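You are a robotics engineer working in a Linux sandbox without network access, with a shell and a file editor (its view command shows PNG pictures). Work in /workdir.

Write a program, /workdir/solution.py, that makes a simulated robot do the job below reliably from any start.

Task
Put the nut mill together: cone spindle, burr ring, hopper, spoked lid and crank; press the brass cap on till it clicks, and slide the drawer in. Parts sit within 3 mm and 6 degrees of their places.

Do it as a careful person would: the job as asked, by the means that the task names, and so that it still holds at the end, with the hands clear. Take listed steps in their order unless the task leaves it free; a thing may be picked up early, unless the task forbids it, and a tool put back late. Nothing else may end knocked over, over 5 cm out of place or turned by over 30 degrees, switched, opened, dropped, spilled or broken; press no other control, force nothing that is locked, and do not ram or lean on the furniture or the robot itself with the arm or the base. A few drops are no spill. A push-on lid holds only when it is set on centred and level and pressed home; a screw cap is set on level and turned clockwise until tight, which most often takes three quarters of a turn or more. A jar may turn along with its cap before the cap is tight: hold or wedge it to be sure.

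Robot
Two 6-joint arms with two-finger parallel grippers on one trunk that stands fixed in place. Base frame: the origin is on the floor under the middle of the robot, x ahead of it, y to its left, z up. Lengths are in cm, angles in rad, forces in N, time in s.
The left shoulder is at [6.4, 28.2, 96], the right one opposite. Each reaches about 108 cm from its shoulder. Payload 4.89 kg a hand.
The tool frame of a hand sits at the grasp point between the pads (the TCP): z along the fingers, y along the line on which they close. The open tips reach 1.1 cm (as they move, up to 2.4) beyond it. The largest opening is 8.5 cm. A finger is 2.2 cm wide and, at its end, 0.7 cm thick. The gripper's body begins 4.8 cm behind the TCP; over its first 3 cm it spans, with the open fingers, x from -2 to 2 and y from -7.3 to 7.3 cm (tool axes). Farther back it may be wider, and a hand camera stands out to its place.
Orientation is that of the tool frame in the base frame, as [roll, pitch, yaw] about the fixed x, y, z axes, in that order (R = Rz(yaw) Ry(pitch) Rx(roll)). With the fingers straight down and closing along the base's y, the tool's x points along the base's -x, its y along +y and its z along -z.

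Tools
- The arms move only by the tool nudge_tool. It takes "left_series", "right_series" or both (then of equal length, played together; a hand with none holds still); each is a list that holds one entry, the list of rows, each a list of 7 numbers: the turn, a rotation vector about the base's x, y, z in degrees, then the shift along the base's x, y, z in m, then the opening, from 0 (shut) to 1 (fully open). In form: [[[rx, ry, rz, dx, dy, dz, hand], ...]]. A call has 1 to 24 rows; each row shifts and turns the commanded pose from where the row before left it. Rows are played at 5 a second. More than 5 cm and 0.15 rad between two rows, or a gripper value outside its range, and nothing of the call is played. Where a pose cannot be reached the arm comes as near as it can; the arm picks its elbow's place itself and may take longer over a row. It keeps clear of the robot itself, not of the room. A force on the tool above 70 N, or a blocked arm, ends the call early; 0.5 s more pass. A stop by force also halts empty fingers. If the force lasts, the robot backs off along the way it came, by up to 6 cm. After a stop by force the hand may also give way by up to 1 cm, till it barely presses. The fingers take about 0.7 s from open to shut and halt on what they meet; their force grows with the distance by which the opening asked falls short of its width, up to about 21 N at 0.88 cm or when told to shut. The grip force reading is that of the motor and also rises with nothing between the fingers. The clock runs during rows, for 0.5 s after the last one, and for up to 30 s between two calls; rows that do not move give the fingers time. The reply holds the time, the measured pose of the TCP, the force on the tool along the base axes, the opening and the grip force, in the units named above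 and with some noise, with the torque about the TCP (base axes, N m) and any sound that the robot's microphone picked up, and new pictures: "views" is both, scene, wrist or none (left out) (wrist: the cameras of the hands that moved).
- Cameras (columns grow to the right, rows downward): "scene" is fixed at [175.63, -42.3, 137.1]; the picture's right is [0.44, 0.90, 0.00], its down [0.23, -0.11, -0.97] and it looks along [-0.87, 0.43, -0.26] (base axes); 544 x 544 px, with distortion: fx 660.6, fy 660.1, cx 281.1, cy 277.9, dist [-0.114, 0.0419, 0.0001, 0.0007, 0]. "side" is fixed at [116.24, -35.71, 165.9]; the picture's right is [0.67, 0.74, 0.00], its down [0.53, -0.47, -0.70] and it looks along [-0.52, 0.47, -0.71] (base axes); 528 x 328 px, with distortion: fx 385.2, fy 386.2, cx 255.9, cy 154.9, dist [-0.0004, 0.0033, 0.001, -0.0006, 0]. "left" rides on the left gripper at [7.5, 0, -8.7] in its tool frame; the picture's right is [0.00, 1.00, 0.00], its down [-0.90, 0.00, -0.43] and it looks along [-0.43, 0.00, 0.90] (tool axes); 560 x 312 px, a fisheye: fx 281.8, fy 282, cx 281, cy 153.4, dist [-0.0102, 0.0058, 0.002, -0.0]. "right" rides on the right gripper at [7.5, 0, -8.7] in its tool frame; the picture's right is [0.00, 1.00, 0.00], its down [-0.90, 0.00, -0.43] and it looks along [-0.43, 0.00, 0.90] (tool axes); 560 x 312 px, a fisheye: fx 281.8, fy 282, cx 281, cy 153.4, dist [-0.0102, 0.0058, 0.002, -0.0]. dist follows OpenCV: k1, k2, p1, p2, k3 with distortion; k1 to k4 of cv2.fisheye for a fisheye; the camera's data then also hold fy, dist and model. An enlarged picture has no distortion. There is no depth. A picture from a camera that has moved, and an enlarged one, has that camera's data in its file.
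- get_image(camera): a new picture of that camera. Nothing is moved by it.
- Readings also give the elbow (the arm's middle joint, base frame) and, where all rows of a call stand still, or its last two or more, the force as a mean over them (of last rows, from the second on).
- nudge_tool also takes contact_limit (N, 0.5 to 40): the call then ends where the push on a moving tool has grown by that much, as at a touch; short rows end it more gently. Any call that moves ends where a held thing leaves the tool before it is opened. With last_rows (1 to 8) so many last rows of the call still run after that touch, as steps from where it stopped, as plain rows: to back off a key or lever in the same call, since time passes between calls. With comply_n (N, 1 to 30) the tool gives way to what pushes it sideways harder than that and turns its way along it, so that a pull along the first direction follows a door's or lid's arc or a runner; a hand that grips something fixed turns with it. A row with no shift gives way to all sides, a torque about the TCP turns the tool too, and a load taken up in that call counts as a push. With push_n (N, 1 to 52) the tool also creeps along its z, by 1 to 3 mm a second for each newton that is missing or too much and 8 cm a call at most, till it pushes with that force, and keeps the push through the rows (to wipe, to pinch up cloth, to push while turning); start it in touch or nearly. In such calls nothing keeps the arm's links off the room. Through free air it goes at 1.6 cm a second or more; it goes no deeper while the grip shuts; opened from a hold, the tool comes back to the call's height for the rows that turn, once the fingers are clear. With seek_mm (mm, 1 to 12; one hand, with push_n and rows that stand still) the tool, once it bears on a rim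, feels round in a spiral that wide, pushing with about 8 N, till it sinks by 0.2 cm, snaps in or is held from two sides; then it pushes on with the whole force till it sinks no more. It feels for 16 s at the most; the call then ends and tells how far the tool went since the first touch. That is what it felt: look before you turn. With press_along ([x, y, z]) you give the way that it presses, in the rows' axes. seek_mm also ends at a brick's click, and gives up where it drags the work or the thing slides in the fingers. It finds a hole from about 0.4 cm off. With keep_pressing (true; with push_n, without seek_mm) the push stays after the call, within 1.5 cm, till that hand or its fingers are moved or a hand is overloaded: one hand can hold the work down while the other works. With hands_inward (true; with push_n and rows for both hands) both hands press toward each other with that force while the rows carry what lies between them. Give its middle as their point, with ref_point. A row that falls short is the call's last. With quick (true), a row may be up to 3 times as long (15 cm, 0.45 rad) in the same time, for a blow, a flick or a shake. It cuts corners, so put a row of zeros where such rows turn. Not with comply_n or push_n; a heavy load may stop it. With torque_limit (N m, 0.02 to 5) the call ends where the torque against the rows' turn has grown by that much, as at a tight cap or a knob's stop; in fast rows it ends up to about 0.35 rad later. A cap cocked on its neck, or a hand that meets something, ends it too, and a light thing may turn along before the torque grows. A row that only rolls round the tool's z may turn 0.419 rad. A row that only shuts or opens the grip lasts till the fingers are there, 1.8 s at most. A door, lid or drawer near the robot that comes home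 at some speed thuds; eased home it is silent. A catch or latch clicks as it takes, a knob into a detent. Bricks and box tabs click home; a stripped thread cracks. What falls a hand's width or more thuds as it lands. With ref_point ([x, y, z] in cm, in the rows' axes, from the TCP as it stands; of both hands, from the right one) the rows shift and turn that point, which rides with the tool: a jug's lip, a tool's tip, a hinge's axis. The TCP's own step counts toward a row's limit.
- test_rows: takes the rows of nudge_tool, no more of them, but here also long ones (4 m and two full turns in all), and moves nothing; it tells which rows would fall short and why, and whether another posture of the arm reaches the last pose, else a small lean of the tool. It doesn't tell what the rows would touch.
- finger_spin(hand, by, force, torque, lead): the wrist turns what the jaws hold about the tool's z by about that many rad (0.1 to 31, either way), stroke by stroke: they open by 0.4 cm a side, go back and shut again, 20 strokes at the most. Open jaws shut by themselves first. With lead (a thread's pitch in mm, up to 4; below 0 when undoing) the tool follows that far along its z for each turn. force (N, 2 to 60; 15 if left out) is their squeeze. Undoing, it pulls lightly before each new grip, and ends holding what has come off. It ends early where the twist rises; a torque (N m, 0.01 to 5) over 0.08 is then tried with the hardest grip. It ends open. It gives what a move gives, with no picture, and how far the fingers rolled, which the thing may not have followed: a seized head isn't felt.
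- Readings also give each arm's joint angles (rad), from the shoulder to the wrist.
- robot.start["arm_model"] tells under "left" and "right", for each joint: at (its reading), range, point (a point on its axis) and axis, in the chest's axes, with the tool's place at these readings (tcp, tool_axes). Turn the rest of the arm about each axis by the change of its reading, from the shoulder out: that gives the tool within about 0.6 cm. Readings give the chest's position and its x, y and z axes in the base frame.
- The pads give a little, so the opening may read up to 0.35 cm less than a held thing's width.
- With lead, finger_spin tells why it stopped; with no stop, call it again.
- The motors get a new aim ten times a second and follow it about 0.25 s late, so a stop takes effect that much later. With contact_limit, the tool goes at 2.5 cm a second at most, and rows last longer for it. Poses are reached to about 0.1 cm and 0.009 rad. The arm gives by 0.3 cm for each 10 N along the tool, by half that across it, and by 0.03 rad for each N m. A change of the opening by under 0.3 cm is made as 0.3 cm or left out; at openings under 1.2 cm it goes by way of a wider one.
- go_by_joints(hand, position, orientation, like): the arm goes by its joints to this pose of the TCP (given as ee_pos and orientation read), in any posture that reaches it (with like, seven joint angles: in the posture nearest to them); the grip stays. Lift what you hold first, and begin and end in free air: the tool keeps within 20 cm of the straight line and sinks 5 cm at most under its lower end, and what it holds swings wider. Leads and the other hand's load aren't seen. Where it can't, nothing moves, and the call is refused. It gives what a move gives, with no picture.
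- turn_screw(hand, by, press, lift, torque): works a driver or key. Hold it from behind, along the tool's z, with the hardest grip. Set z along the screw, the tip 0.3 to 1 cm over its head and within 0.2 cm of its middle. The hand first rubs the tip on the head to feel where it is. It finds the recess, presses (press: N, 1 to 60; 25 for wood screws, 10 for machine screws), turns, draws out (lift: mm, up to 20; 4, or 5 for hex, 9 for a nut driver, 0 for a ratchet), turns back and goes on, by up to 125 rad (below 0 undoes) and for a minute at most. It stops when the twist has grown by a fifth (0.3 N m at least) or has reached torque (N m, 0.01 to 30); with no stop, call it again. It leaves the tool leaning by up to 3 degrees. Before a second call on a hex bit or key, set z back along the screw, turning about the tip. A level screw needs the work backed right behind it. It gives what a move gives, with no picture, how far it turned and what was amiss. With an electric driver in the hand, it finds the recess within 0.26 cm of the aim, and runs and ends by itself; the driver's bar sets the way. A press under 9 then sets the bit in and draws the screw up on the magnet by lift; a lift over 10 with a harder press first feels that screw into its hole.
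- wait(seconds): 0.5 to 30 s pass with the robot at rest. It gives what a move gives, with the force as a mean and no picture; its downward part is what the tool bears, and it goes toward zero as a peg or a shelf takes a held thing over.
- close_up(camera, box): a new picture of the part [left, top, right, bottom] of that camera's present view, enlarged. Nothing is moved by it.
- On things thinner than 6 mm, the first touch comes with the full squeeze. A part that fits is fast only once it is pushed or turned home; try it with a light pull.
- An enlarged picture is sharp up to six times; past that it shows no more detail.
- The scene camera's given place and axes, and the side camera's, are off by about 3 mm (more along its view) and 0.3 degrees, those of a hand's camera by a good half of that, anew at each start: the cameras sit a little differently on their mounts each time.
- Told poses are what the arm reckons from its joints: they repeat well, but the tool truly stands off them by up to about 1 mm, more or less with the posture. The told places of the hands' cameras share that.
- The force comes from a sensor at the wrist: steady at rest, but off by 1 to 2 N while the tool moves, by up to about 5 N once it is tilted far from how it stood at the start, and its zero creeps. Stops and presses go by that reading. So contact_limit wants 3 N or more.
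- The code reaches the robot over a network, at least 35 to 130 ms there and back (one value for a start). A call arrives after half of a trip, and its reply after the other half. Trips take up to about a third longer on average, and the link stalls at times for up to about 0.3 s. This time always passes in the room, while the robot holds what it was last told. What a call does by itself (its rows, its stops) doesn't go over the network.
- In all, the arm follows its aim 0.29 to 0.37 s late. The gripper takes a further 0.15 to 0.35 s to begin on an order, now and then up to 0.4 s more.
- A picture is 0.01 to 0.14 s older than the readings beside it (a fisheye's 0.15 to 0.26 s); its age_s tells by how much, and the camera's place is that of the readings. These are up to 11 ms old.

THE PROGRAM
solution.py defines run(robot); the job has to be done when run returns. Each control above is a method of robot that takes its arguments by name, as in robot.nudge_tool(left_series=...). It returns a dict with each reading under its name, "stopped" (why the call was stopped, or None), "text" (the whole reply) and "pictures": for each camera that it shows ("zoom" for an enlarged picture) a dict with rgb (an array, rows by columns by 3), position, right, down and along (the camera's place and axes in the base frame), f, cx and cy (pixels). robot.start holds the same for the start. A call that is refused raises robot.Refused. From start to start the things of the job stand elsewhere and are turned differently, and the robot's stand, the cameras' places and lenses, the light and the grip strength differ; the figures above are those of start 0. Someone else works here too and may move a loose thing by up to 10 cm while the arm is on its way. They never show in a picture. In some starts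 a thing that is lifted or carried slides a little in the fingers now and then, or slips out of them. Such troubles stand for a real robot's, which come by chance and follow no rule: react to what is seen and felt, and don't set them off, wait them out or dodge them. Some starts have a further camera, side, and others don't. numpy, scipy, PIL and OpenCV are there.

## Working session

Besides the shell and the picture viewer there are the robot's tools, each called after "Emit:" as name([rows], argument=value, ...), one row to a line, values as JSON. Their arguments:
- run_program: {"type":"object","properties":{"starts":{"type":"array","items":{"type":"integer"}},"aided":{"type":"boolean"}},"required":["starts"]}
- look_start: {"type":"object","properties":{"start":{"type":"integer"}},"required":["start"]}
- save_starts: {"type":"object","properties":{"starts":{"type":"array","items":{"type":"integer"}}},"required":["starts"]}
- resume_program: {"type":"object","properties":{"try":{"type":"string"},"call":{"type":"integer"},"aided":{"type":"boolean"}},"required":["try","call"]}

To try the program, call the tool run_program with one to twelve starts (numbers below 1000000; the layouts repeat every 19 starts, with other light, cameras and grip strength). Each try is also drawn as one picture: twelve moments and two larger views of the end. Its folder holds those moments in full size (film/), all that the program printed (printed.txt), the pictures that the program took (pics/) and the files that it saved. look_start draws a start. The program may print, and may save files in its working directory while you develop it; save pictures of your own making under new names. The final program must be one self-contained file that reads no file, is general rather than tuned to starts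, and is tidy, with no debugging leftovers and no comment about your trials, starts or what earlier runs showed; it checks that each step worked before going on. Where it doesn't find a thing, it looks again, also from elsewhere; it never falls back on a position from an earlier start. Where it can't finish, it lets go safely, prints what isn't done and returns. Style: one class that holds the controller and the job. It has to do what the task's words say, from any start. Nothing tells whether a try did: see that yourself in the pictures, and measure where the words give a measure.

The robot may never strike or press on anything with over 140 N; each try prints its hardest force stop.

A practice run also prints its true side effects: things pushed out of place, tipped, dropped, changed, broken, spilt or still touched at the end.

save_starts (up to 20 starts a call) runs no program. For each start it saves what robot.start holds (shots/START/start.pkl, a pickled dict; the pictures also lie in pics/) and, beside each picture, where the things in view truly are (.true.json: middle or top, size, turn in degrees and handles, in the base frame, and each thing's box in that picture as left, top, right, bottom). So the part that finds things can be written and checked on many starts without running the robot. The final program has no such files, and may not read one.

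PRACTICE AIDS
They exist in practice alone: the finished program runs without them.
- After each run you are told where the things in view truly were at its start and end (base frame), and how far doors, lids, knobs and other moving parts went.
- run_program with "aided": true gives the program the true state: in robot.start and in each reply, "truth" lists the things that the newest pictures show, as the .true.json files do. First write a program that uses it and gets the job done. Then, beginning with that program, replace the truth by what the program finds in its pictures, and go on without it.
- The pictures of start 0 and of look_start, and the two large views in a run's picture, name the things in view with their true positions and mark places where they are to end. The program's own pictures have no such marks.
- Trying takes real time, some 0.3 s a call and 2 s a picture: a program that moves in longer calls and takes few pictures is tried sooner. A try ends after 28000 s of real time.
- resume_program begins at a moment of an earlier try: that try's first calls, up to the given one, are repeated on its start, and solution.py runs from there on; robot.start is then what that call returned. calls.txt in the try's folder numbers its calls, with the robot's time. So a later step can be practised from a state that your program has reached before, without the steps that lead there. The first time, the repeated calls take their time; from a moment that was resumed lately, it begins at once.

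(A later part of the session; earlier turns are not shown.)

View /tmp/m0.jpg

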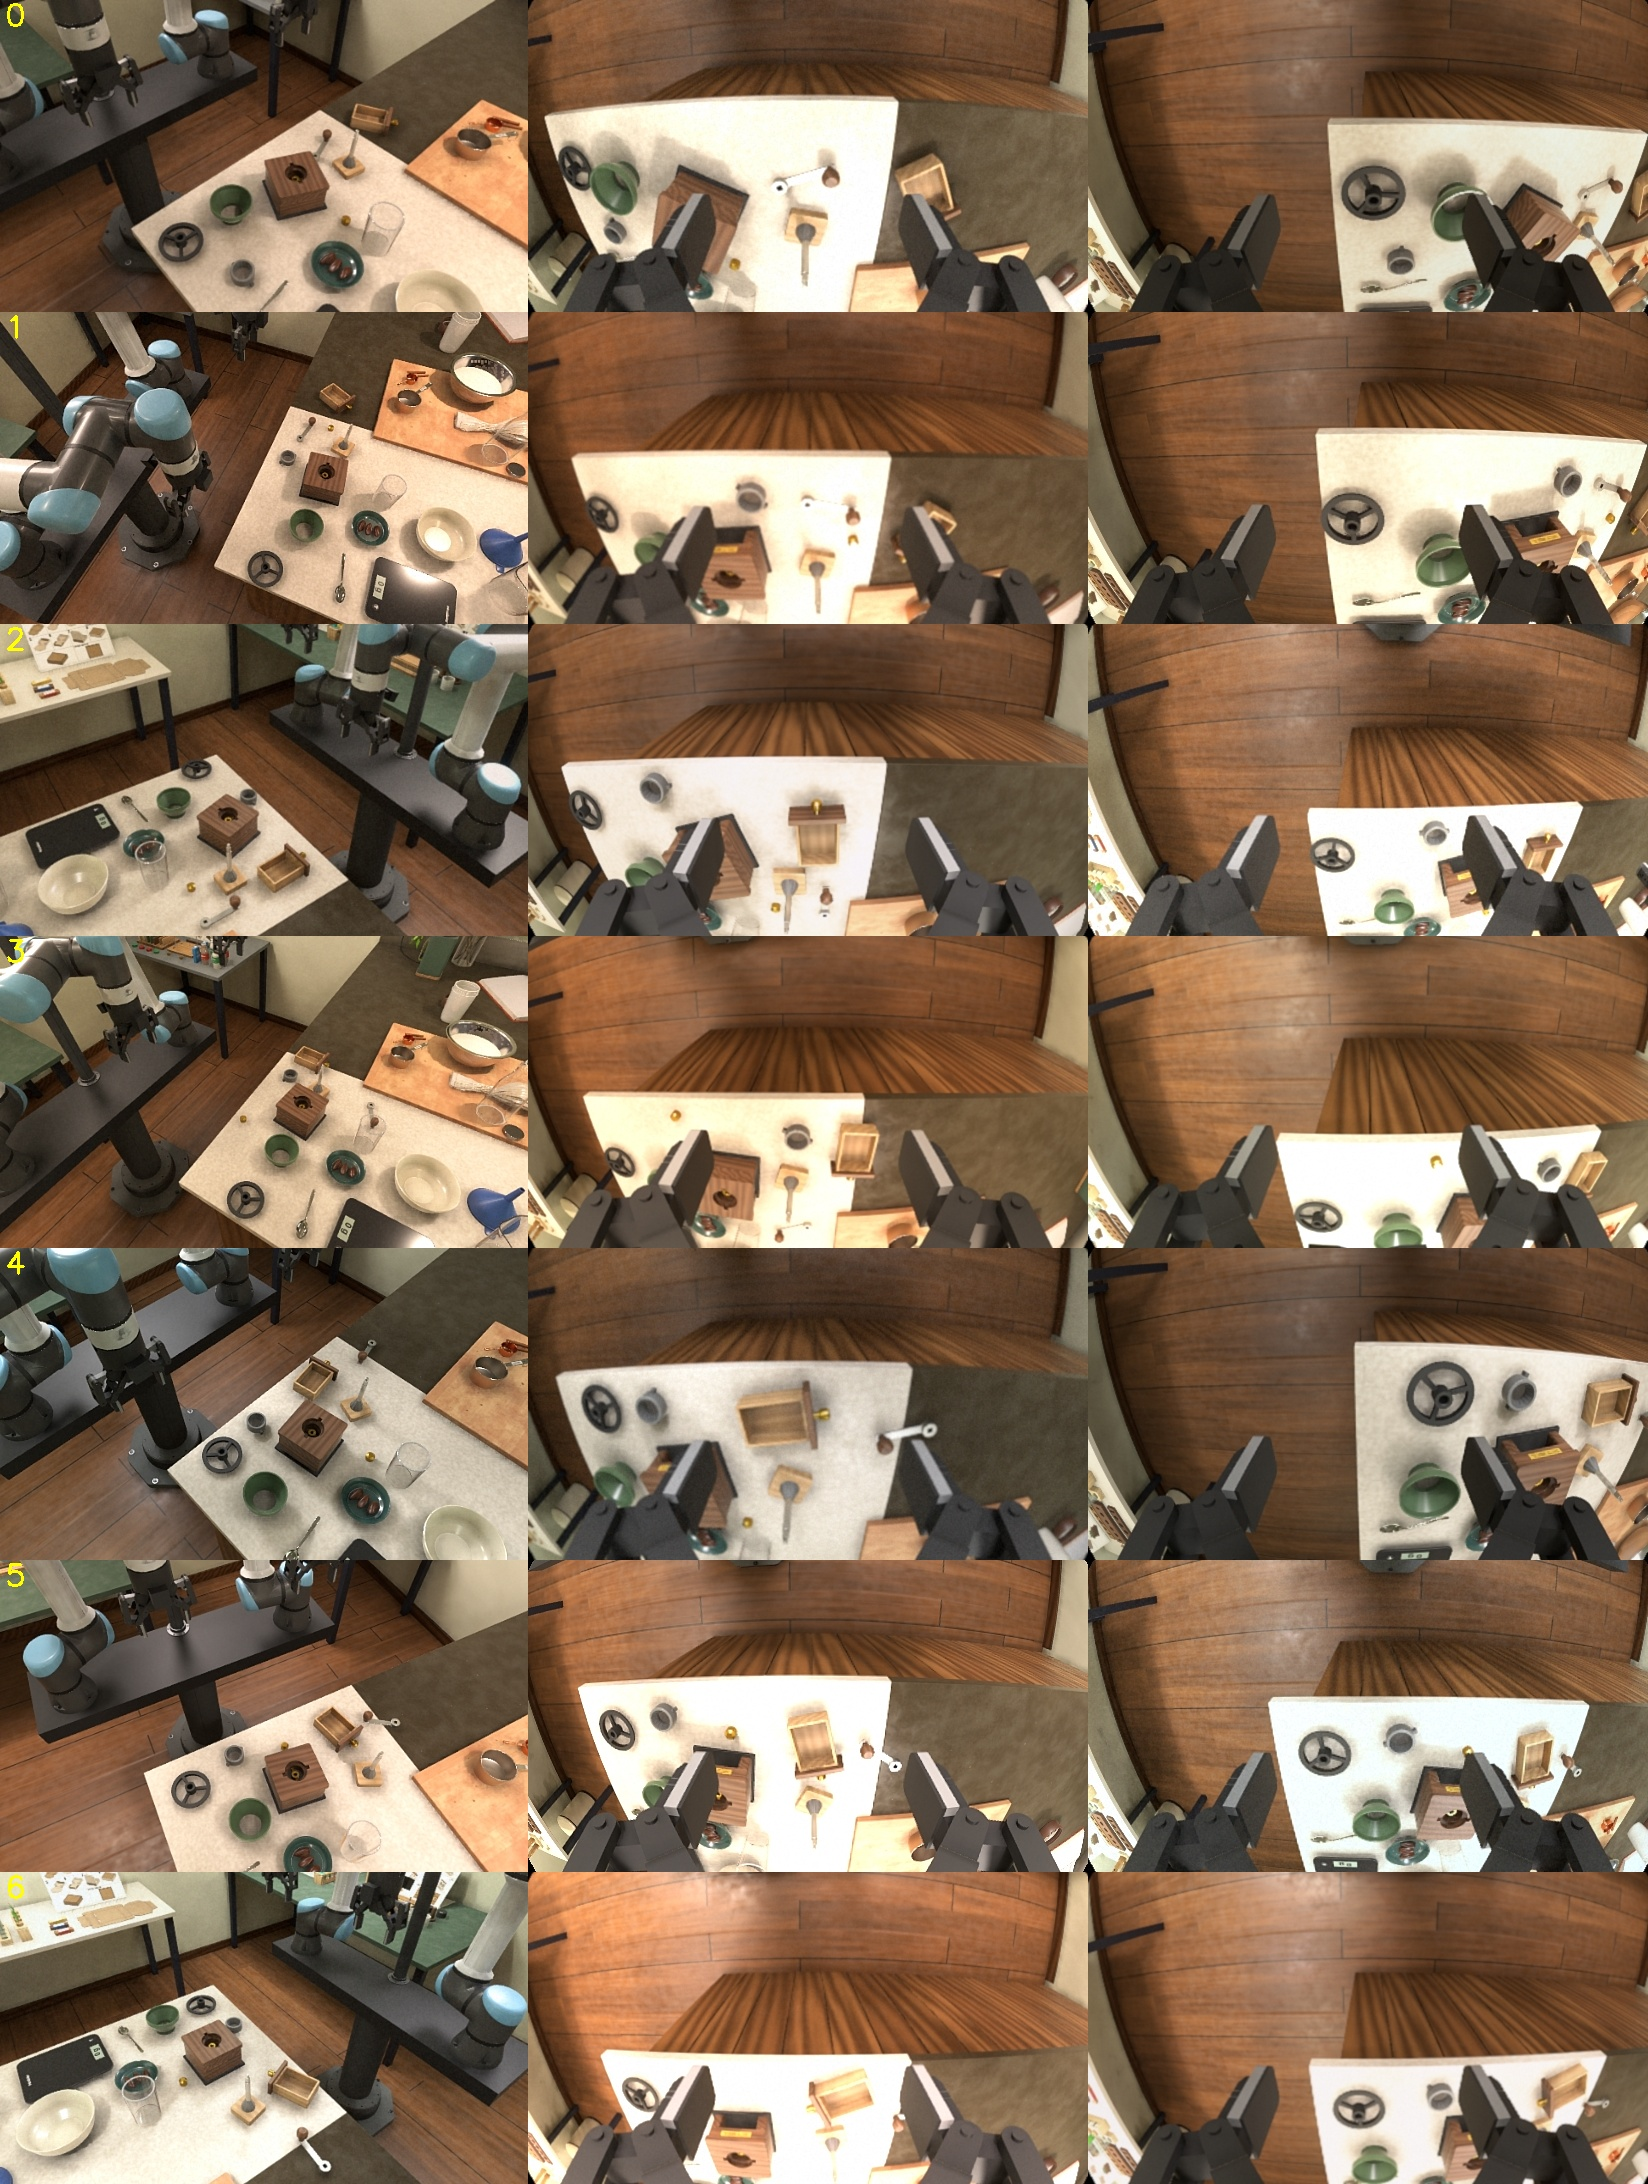

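View /tmp/m1.jpg

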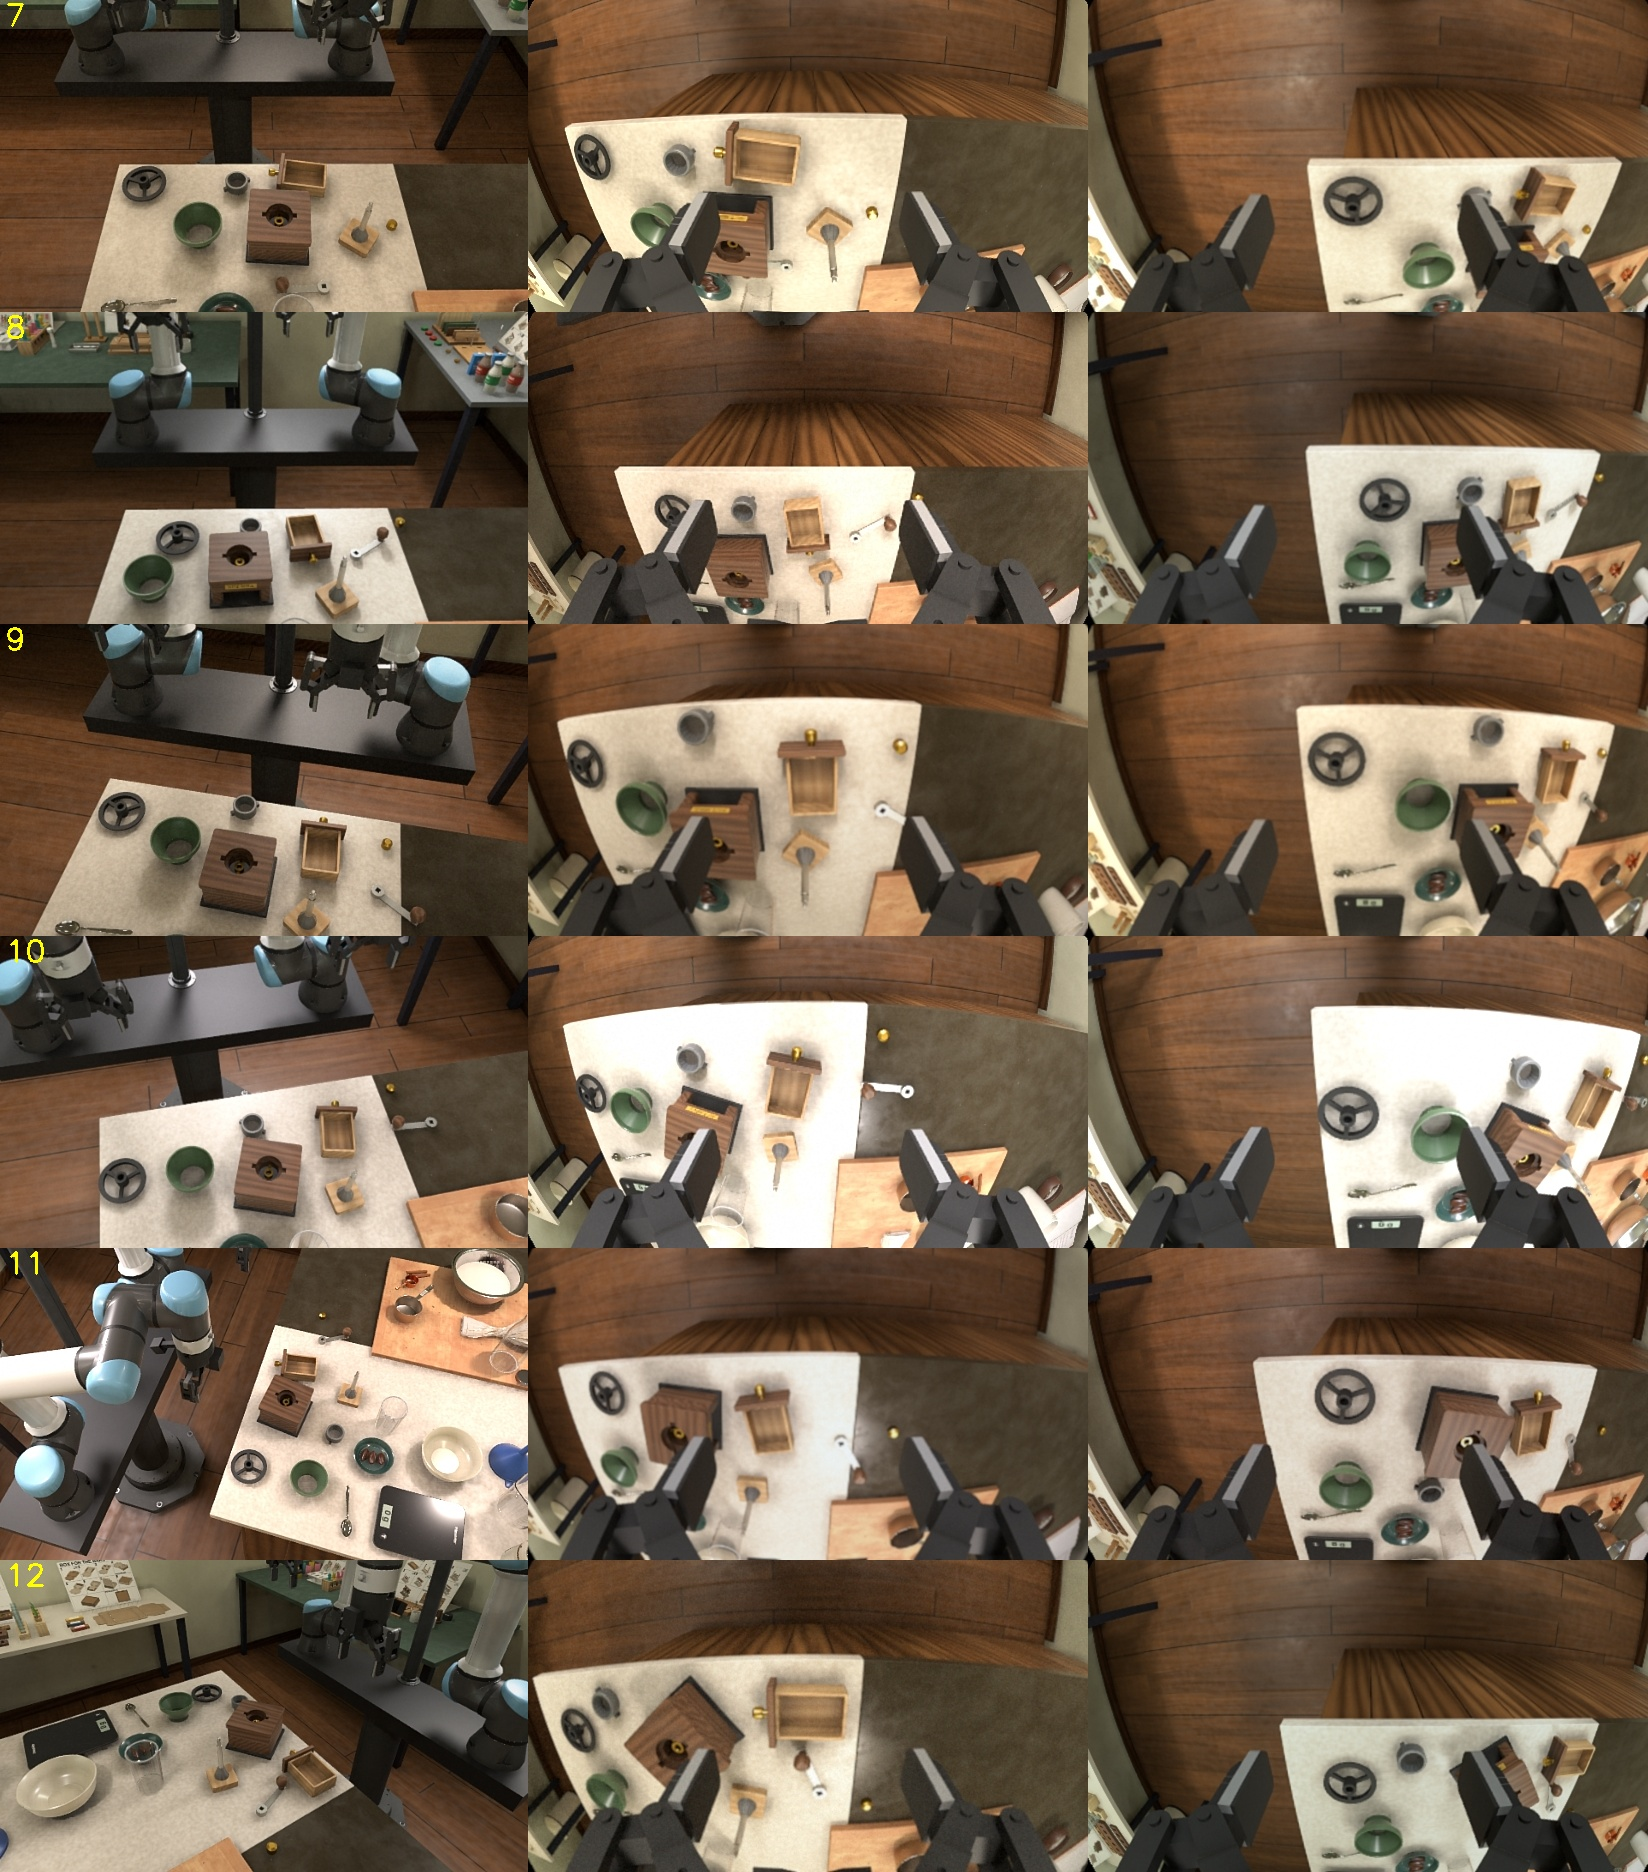

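View /tmp/m2.jpg

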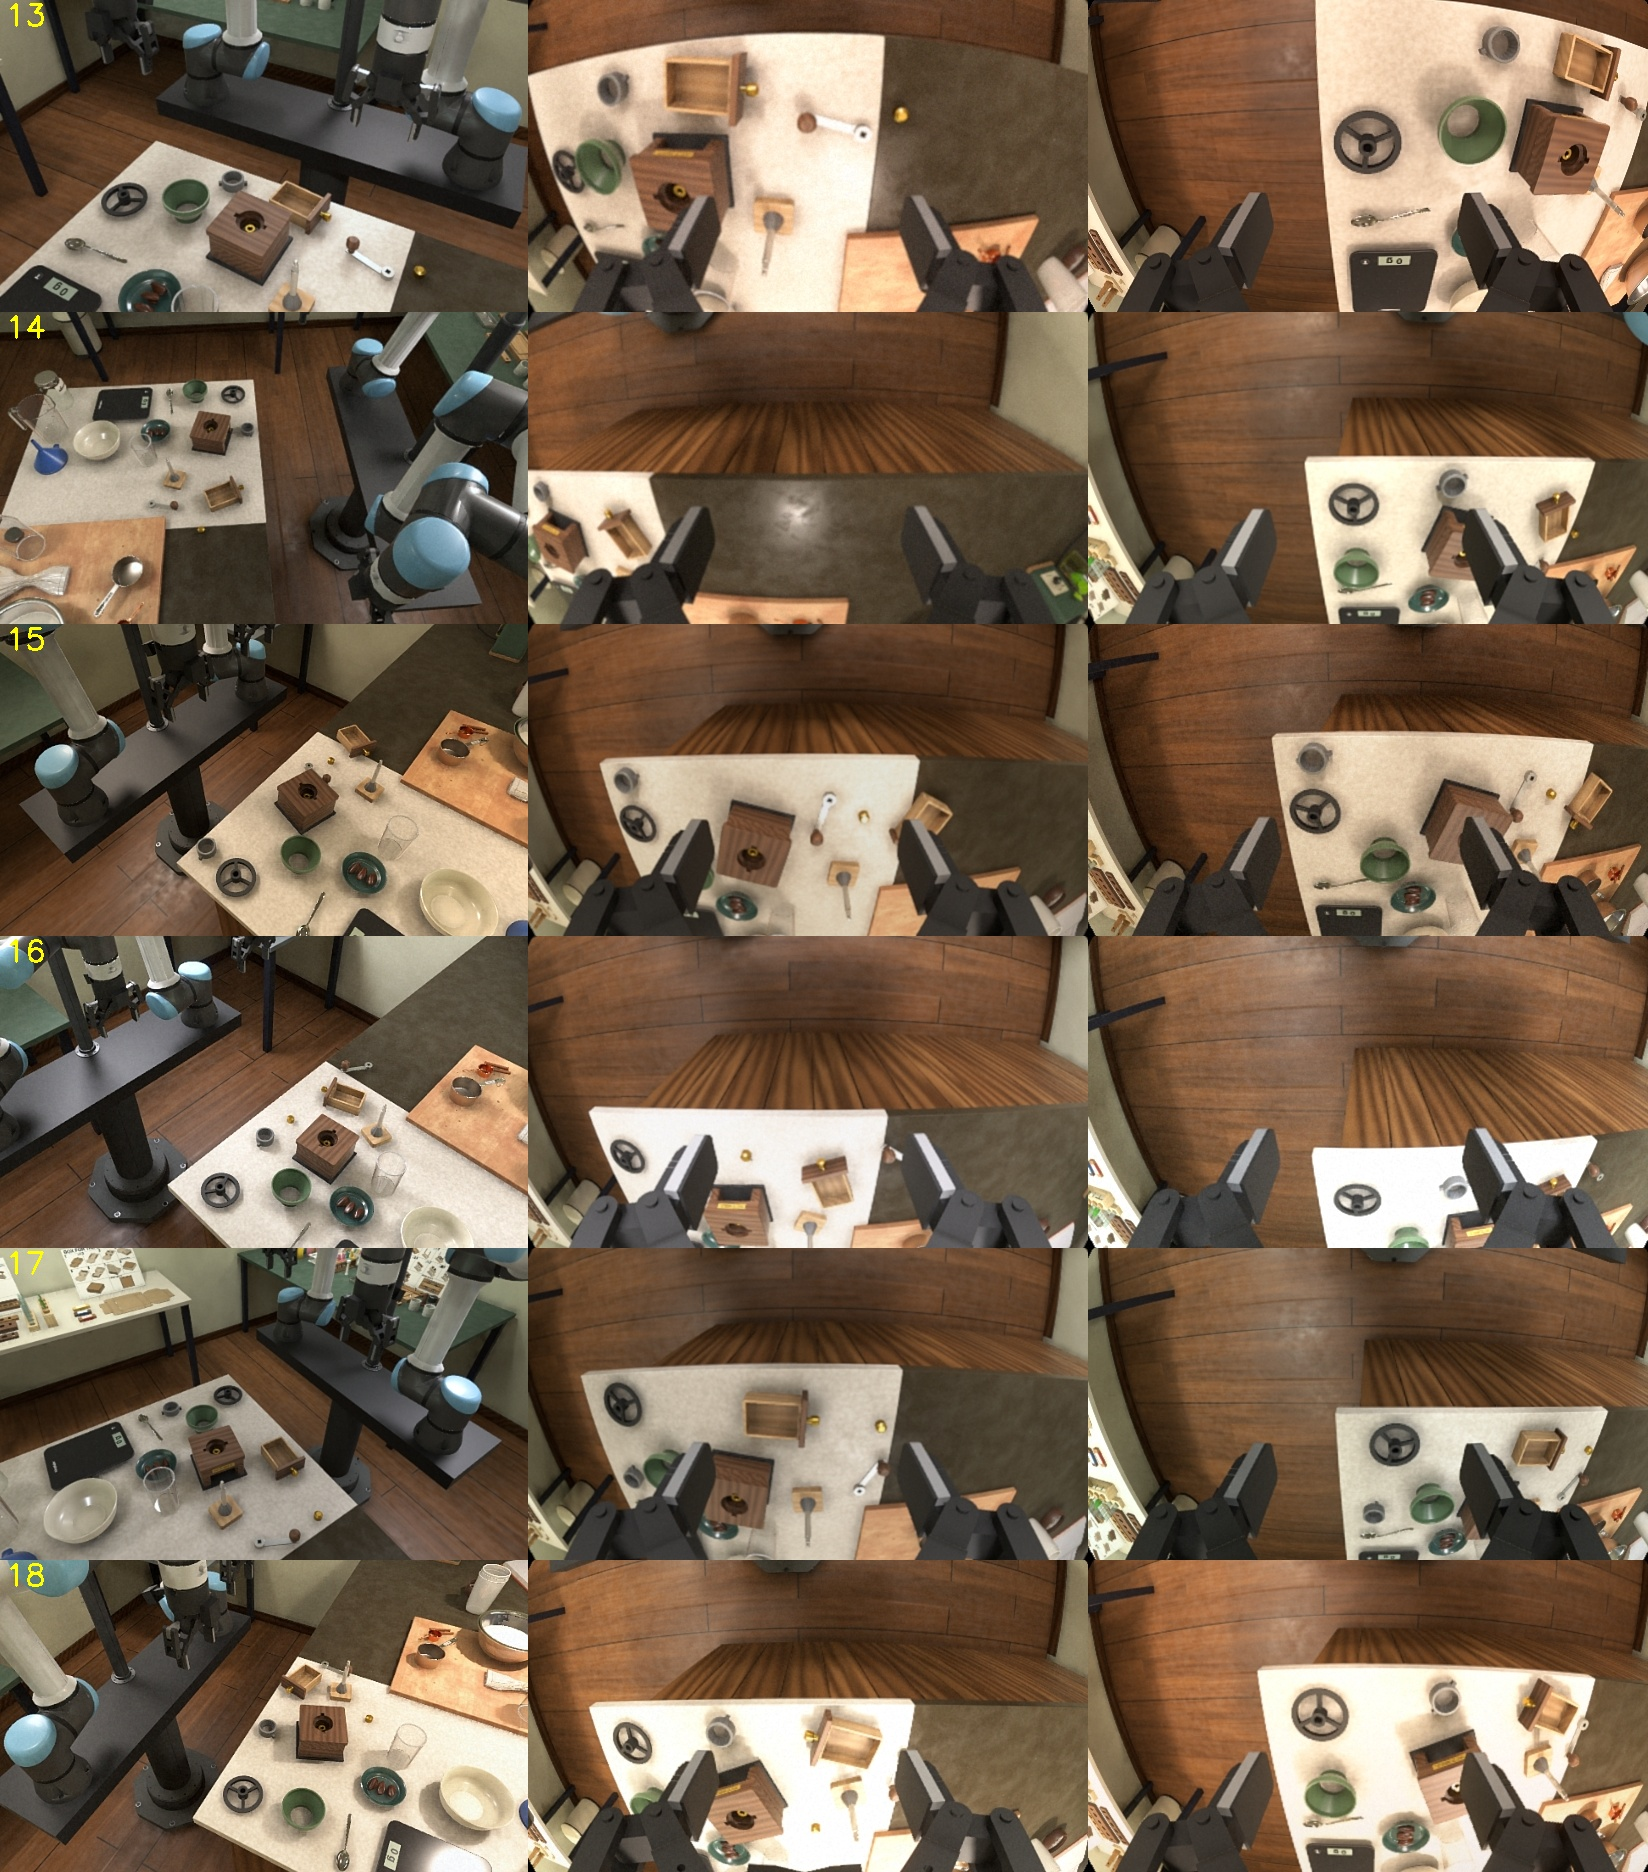

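Emit:
look_start(start=4)

```text
time: 0.0
left_ee_pos: [48.77, 27.62, 119.11]
left_orientation: [-3.141, 0.0, -3.141]
left_contact_force: [0.0, 0.0, 0.0]
left_wrist_torque: [0.0, 0.0, 0.0]
left_opening: 8.51
left_finger_force: 0.1
left_joint angles: [0.023, -0.136, 0.0, 1.573, 1.436, 1.571, 0.023]
left_elbow: [0.21, 41.4, 138.09]
right_ee_pos: [51.94, -21.12, 117.61]
right_orientation: [-3.141, -0.002, 3.14]
right_contact_force: [0.0, 0.0, 0.0]
right_wrist_torque: [0.0, 0.0, 0.0]
right_opening: 8.51
right_finger_force: 0.1
right_joint angles: [0.159, -0.009, 0.0, 1.494, 1.484, 1.571, 0.161]
right_elbow: [5.51, -41.39, 138.49]
chest position: [-0.0, 0.0, 96.0]
chest axes: [[1.0, -0.0002, 0.0], [0.0002, 1.0, 0.0], [0.0, 0.0, 1.0]]
pictures: runs/002_start4/pics/000_scene.png, runs/002_start4/pics/000_right.png, runs/002_start4/pics/000_left.png, runs/002_start4/pics/000_side.png
```

```bash
cd /workdir; mkdir -p dev; cat > dev/base.py <<'E'
import numpy as np, cv2, pickle, time
from scipy.spatial.transform import Rotation as Rot
DOWN=np.diag([-1.,1.,-1.])
def rz(a): return Rot.from_euler('z',a,degrees=True).as_matrix()
def ry(a): return Rot.from_euler('y',a,degrees=True).as_matrix()
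def rx(a): return Rot.from_euler('x',a,degrees=True).as_matrix()
class B:
    def __init__(s,robot):
        s.r=robot; s.last=robot.start; s.open={h:min(1,robot.start[h+'_opening']/8.5) for h in('left','right')}; s.truth={}; s.n=0
        s.note(robot.start)
    def note(s,rep):
        if 'left_ee_pos' in rep or 'right_ee_pos' in rep:
            s.last={**s.last,**rep}
        tr=rep.get('truth')
        if tr:
            for t in (tr['things'] if isinstance(tr,dict) else tr): s.truth[t['name']]=t
        return rep
    def pose(s,h):
        return np.array(s.last[h+'_ee_pos'],float),Rot.from_euler('xyz',s.last[h+'_orientation']).as_matrix()
    def rows(s,h,p,R=None,op=None,step=4.0,rstep=0.13):
        p0,R0=s.pose(h)
        if R is None: R=R0
        if op is not None: s.open[h]=op
        d=np.array(p,float)-p0; rv=Rot.from_matrix(R@R0.T).as_rotvec()
        n=max(1,int(np.ceil(max(np.linalg.norm(d)/step,np.linalg.norm(rv)/rstep))))
        return [[*np.degrees(rv/n).tolist(),*(d/n/100).tolist(),s.open[h]] for i in range(n)]
    def play(s,h,rows,**k):
        k.setdefault('views','none')
        for i in range(0,len(rows),24):
            rep=s.note(s.r.nudge_tool(**{h+'_series':[rows[i:i+24]]},**k))
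            if rep['stopped']: print('STOP',rep['stopped']); break
        return rep
    def go(s,h,p,R=None,op=None,step=4.0,rstep=0.13,**k):
        return s.play(h,s.rows(h,p,R,op,step,rstep),**k)
    def hold(s,h,n=2,op=None,**k):
        if op is not None: s.open[h]=op
        return s.play(h,[[0,0,0,0,0,0,s.open[h]]]*n,**k)
    def save(s,name,pic):
        pickle.dump((pic,{k:v for k,v in s.last.items() if k not in('pictures','text')}),open(name+'.pkl','wb'))
    def state(s,h,tag=''):
        L=s.last
        print(tag,h,'t',L['time'],'p',L[h+'_ee_pos'],'o',L[h+'_orientation'],'F',L[h+'_contact_force'],'T',L[h+'_wrist_torque'],'op',L[h+'_opening'],L[h+'_finger_force'])
def project(pic,P):
    P=np.atleast_2d(P)-pic['position']
    x,y,z=P@pic['right'],P@pic['down'],P@pic['along']
    a,b=x/z,y/z
    d=pic.get('dist'); m=pic.get('model')
    if m=='fisheye':
        r=np.hypot(x,y)+1e-12; th=np.arctan2(r,z); t2=th*th
        td=th*(1+t2*(d[0]+t2*(d[1]+t2*(d[2]+t2*d[3]))))
        a,b=x/r*td,y/r*td
    elif d is not None:
        r2=a*a+b*b; k=1+r2*(d[0]+r2*(d[1]+r2*d[4]))
        a,b=a*k+2*d[2]*a*b+d[3]*(r2+2*a*a), b*k+d[2]*(r2+2*b*b)+2*d[3]*a*b
    return np.c_[pic['cx']+pic['f']*a,pic['cy']+pic.get('fy',pic['f'])*b]
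E
cat > dev/e1.py <<'E'
CAM=np.array([7.5,0,-8.7]); AL=np.array([-0.43,0,0.9]); AL=AL/np.linalg.norm(AL)
def run(robot):
    b=B(robot)
    print(robot.start.get('truth'))
    def look(h,name,c,dist,yaw,tilt,half):
        R=rz(yaw)@ry(tilt)@DOWN
        p=c-R@AL*dist-R@CAM
        t0=time.time()
        b.go(h,p,R); b.hold(h,2)
        print(name,'want',np.round(p,2)); b.state(h)
        pic=b.note(robot.get_image(camera=h))['pictures'][h]
        b.save(name+'_full',pic)
        u,v=project(pic,c)[0]; w=half/dist*282
        rep=robot.close_up(camera=h,box=[int(u-w),int(v-w),int(u+w),int(v+w)])
        z=rep['pictures']['zoom']; b.save(name,z)
        print(rep['text'],{k:(v if k!='rgb' else v.shape) for k,v in z.items()},time.time()-t0)
    C=lambda n:np.array(b.truth[n]['centre'])
    b.go('right',[45,-35,125],DOWN)
    look('left','case_top',C('nut mill case')+[0,0,4.3],24,0,25.5,7)
    look('left','case_obl',C('nut mill case')+[0,0,0],27,0,-20,9)
    look('left','spindle',C('cone spindle'),30,0,-25,8)
    look('left','crank',C('crank'),20,0,0,6.5)
    look('left','cap',C('brass cap'),18,0,0,2)
    look('left','drawer',C('mill drawer'),24,0,0,8)
    b.go('left',[45,35,125],DOWN)
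    look('right','ring',C('burr ring'),18,0,0,4)
    look('right','hopper',C('hopper'),22,0,0,6)
    look('right','lid',C('spoked lid'),20,0,0,6)
E
cat > mk.sh <<'E'
#!/bin/bash
cat "$@" > /workdir/solution.py
E
chmod +x mk.sh; ./mk.sh dev/base.py dev/e1.py
```

```text
(no output)
```

Emit:
run_program(starts=[13], aided=true)

```text
start 13: the program ran to its end; ended at 35 s after 38 calls; force stops 0; side effects: none; picture: runs/003_start13/film.png
truly, at the start (base frame, cm): nut mill case middle [63.9, 4.7, 94.2], turned -93.0 degrees; cone spindle middle [72.0, 17.2, 97.1], turned -95.0 degrees; burr ring middle [49.4, -7.3, 91.2], turned 117.0 degrees; hopper middle [61.3, -11.8, 92.7], turned -99.0 degrees; spoked lid middle [64.8, -26.0, 91.3], turned -157.0 degrees; crank middle [56.4, 26.7, 92.0], turned -106.0 degrees; mill drawer middle [50.2, 10.2, 92.2], turned 172.0 degrees; brass cap middle [54.6, 35.9, 90.9], turned -73.0 degrees; spindle block middle [72.0, 17.2, 90.9], turned -95.0 degrees; teaspoon middle [78.5, -22.0, 90.7], turned -82.0 degrees; dried date middle [80.2, -5.6, 91.5], turned -95.0 degrees; kitchen scale tare button middle [88.4, -26.5, 91.9], slid to -0.0 (shut 0.0, open 0.2); dried date middle [82.3, -5.7, 91.4], turned -88.0 degrees; date dish middle [82.5, -5.5, 91.4], turned -90.0 degrees; drinking glass middle [84.5, 6.0, 95.5], turned -90.0 degrees
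truly, at the end (base frame, cm): nut mill case middle [63.9, 4.7, 94.2], turned -93.0 degrees; cone spindle middle [72.0, 17.2, 97.1], turned -95.0 degrees; burr ring middle [49.4, -7.3, 91.2], turned 117.0 degrees; hopper middle [61.3, -11.8, 92.7], turned -99.0 degrees; spoked lid middle [64.8, -26.0, 91.3], turned -157.0 degrees; crank middle [56.4, 26.7, 92.0], turned -106.0 degrees; mill drawer middle [50.2, 10.2, 92.2], turned 172.0 degrees; brass cap middle [54.6, 35.9, 90.9], turned -73.0 degrees; teaspoon middle [78.5, -22.0, 90.7], turned -82.0 degrees; kitchen scale tare button middle [88.4, -26.5, 91.9], slid to -0.0 (shut 0.0, open 0.2); dried date middle [80.2, -5.6, 91.5], turned -95.0 degrees; dried date middle [82.3, -5.7, 91.4], turned -88.0 degrees; date dish middle [82.5, -5.5, 91.4], turned -90.0 degrees; dried date middle [84.8, -5.4, 91.5], turned -82.0 degrees; kitchen scale middle [97.0, -21.0, 90.9], turned -90.0 degrees; drinking glass middle [84.5, 6.0, 95.5], turned -90.0 degrees
truly, parts that move: kitchen scale tare button slides from 0 (shut) to 2 (open) mm: -0 at the start, -0 to -0 on the way, -0 at the end; hanging ring turns from -80 (shut) to 80 (open) degrees: -0 at the start, -0 to -0 on the way, -0 at the end
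g': array([ 0.4246,  0.0043, -0.9054]), 'f': 798.2, 'cx': 284.8, 'cy': 279.4, 'age_s': 0.224, 'rgb': (560, 560, 3)} 1.8774194717407227
cap want [54.34 35.9  98.44]
 left t 18.2 p [54.3, 35.84, 98.32] o [-3.142, 0.002, -3.14] F [-0.4, -0.4, 0.7] T [0.05, -0.06, -0.01] op 8.53 0.0
7.41 times; it has an f, cx and cy of its own {'position': array([ 46.72,  35.83, 107.11]), 'right': array([-1.2e-03,  1.0e+00,  7.0e-04]), 'down': array([9.023e-01, 8.000e-04, 4.310e-01]), 'along': array([ 0.431 ,  0.0011, -0.9023]), 'f': 2089.1, 'cx': 275.9, 'cy': 267.7, 'age_s': 0.254, 'rgb': (560, 560, 3)} 1.9309806823730469
drawer want [ 47.35  10.2  105.16]
 left t 21.9 p [47.44, 10.24, 105.25] o [3.141, 0.002, -3.14] F [0.1, 0.1, 0.1] T [-0.03, 0.02, 0.0] op 8.53 0.0
2.75 times; it has an f, cx and cy of its own {'position': array([ 39.85,  10.22, 114.03]), 'right': array([-1.e-03,  1.e+00,  7.e-04]), 'down': array([9.023e-01, 6.000e-04, 4.312e-01]), 'along': array([ 0.4312,  0.001 , -0.9023]), 'f': 773.7, 'cx': 283.0, 'cy': 284.3, 'age_s': 0.253, 'rgb': (560, 560, 3)} 2.0375351905822754
ring want [49.14 -7.3  98.74]
 right t 28.6 p [49.09, -7.25, 98.79] o [-3.141, 0.0, -3.14] F [0.4, 0.5, 0.0] T [-0.08, 0.04, -0.01] op 8.53 0.1
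4.32 times; it has an f, cx and cy of its own {'position': array([ 41.67,  -7.14, 107.51]), 'right': array([-8.e-04,  1.e+00,  7.e-04]), 'down': array([9.026e-01, 4.000e-04, 4.304e-01]), 'along': array([ 0.4304,  0.001 , -0.9026]), 'f': 1217.8, 'cx': 296.1, 'cy': 284.0, 'age_s': 0.232, 'rgb': (560, 560, 3)} 2.1991615295410156
hopper want [ 59.32 -11.8  103.85]
 right t 31.6 p [59.29, -11.91, 103.81] o [-3.141, 0.0, -3.14] F [-0.3, -0.1, -0.5] T [0.0, -0.06, -0.01] op 8.53 0.1
3.45 times; it has an f, cx and cy of its own {'position': array([ 51.87, -11.75, 112.55]), 'right': array([-8.e-04,  1.e+00,  6.e-04]), 'down': array([9.026e-01, 5.000e-04, 4.304e-01]), 'along': array([ 0.4304,  0.001 , -0.9026]), 'f': 971.7, 'cx': 283.6, 'cy': 283.2, 'age_s': 0.231, 'rgb': (560, 560, 3)} 1.6921696662902832
lid want [ 63.68 -26.   100.65]
 right t 34.8 p [63.73, -25.91, 100.71] o [3.14, 0.0, 3.135] F [0.2, 0.0, -0.3] T [-0.03, 0.03, 0.0] op 8.53 0.0
3.08 times; it has an f, cx and cy of its own {'position': array([ 56.33, -25.74, 109.43]), 'right': array([0.0076, 1.    , 0.0026]), 'down': array([ 0.903 , -0.008 ,  0.4296]), 'along': array([ 0.4296, -0.001 , -0.903 ]), 'f': 867.3, 'cx': 293.8, 'cy': 288.4, 'age_s': 0.206, 'rgb': (560, 560, 3)} 1.961376667022705
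```

```bash
cd /workdir; ls runs/003_start13 runs/003_start13/pics; head -c 2500 runs/003_start13/printed.txt; echo; head -8 runs/003_start13/calls.txt | cut -c1-300; cat > tools/tile.py <<'E'
import sys,pickle,cv2,numpy as np
out,cols=sys.argv[1],int(sys.argv[2]); ims=[]
for f in sys.argv[3:]:
    if f.endswith('.pkl'): im=pickle.load(open(f,'rb'))[0]['rgb'][...,::-1].copy()
    else: im=cv2.imread(f)
    cv2.putText(im,f.split('/')[-1][:-4],(4,14),0,0.5,(0,0,255),1)
    ims.append(im)
H=max(i.shape[0] for i in ims);W=max(i.shape[1] for i in ims)
ims=[cv2.copyMakeBorder(i,0,H-i.shape[0],0,W-i.shape[1],0) for i in ims]
while len(ims)%cols: ims.append(np.zeros_like(ims[0]))
cv2.imwrite(out,np.vstack([np.hstack(ims[i:i+cols]) for i in range(0,len(ims),cols)]))
E
d=runs/003_start13; f=$(find $d -name 'case_top.pkl' | xargs dirname); python3 tools/tile.py /tmp/a.png 3 $f/{case_top,case_obl,spindle,crank,cap,drawer,ring,hopper,lid}.pkl
```

```text
runs/003_start13:
calls.txt
cap.pkl
cap_full.pkl
case_obl.pkl
case_obl_full.pkl
case_top.pkl
case_top_full.pkl
crank.pkl
crank_full.pkl
drawer.pkl
drawer_full.pkl
film
film.png
hopper.pkl
hopper_full.pkl
lid.pkl
lid_full.pkl
pics
printed.txt
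ring.pkl
ring_full.pkl
solution.py
spindle.pkl
spindle_full.pkl

runs/003_start13/pics:
000_left.json
000_left.png
000_right.json
000_right.png
000_scene.json
000_scene.png
000_side.json
000_side.png
005_left.json
005_left.png
006_zoom.json
006_zoom.png
009_left.json
009_left.png
010_zoom.json
010_zoom.png
014_left.json
014_left.png
015_zoom.json
015_zoom.png
018_left.json
018_left.png
019_zoom.json
019_zoom.png
023_left.json
023_left.png
024_zoom.json
024_zoom.png
027_left.json
027_left.png
029_zoom.json
029_zoom.png
034_right.json
034_right.png
035_zoom.json
035_zoom.png
038_right.json
038_right.png
039_zoom.json
039_zoom.png
043_right.json
043_right.png
044_zoom.json
044_zoom.png
[{'name': 'nut mill case', 'centre': [63.9, 4.7, 94.2], 'size': [12.8, 12.8, 8.5], 'yaw': -93.0, 'tilt': 0, 'foot_top_z': [90.0, 98.5]}, {'name': 'cone spindle', 'centre': [72.0, 17.2, 97.1], 'size': [3.5, 3.5, 13.2], 'yaw': -95.0, 'tilt': 0, 'foot_top_z': [90.5, 103.7]}, {'name': 'burr ring', 'centre': [49.4, -7.3, 91.2], 'size': [6.6, 5.2, 2.4], 'yaw': 117.0, 'tilt': 0, 'foot_top_z': [90.0, 92.4]}, {'name': 'hopper', 'centre': [61.3, -11.8, 92.7], 'size': [9.9, 9.9, 5.5], 'yaw': -99.0, 'tilt': 0, 'foot_top_z': [90.0, 95.5]}, {'name': 'spoked lid', 'centre': [64.8, -26.0, 91.3], 'size': [10.0, 10.0, 2.6], 'yaw': -157.0, 'tilt': 0, 'foot_top_z': [90.0, 92.6]}, {'name': 'crank', 'centre': [56.4, 26.7, 92.0], 'size': [10.6, 2.6, 4.0], 'yaw': -106.0, 'tilt': 0, 'foot_top_z': [90.0, 94.0]}, {'name': 'mill drawer', 'centre': [50.2, 10.2, 92.2], 'size': [9.2, 13.1, 4.4], 'yaw': 172.0, 'tilt': 0, 'foot_top_z': [90.0, 94.4]}, {'name': 'brass cap', 'centre': [54.6, 35.9, 90.9], 'size': [2.1, 2.1, 1.8], 'yaw': -73.0, 'tilt': 0, 'foot_top_z': [90.0, 91.8]}, {'name': 'spindle block', 'centre': [72.0, 17.2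, 90.9], 'size': [6.4, 6.4, 1.8], 'yaw': -95.0, 'tilt': 0, 'foot_top_z': [90.0, 91.8]}, {'name': 'teaspoon', 'centre': [78.5, -22.0, 90.7], 'size': [14.0, 2.9, 1.4], 'yaw': -82.0, 'tilt': 0, 'foot_top_z': [90.0, 91.4], 'handles': [[78.2, -20.1, 90.7]]}, {'name': 'dried date', 'centre': [80.2, -5.6, 91.5], 'size': [4.0, 2.0, 1.7], 'yaw': -95.0, 'tilt': 10, 'foot_top_z': [90.3, 92.7]}, {'name': 'kitchen scale tare button', 'centre': [88.4, -26.5, 91.9], 'handles': [[88.4, -26.5, 92.1]], 'moves': 'slides', 'axis': [0.0, 0.0, -1.0], 'now': -0.0, 'shut_open': [0.0, 0.2]}, {'name': 'dried date', 'centre': [82.3, -5.7, 91.4], 'size': [4.0, 2.0, 1.7], 'yaw': -88.0, 'tilt': 15, 'foot_top_z': [90.0, 92.8]}, {'name': 'date dish', 'centre': [82.5, -5.5, 91.4], 'size': [11.0, 10.7, 2.8], 'yaw': -90.0, 'tilt': 0, 'foot_top_z': [90.0, 92.8]}, {'name': 'drinking glass', 'centre': [84.5, 6.0, 95.5], 'size': [7.2, 7.0, 10.9], 'yaw': -90.0, 'tilt': 0, 'foot_top_z': [90.0, 100.9]}]
case_top want [ 66.91   4.7  111.42]
 left t 5.2 p [66.9, 4.68, 111.4] o [-3.14, -0.445, 3.138] F [0.0, 0.4, 1.2] T [-0.07, -0.05, 0.06] op 8.53 0.0
3.21 times; it has an f, cx and cy of its own {'position': array([ 63.81,   4.71, 122.57]), 'right': array([ 0.0026,  1.    , -0.0013]), 'down': array([ 1.0e+00, -2.6e-03, -6.0e-04]), 'along': array([-6.0e-04, -1.3e-03, -1.0e+00]), 'f': 905.6, 'cx': 279.8, 'cy': 2
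1 1.6 s nudge_tool
2 4.0 s nudge_tool
3 5.2 s nudge_tool
4 5.3 s get_image
5 5.5 s close_up
6 7.8 s nudge_tool
7 8.9 s nudge_tool
8 9.1 s get_image
```

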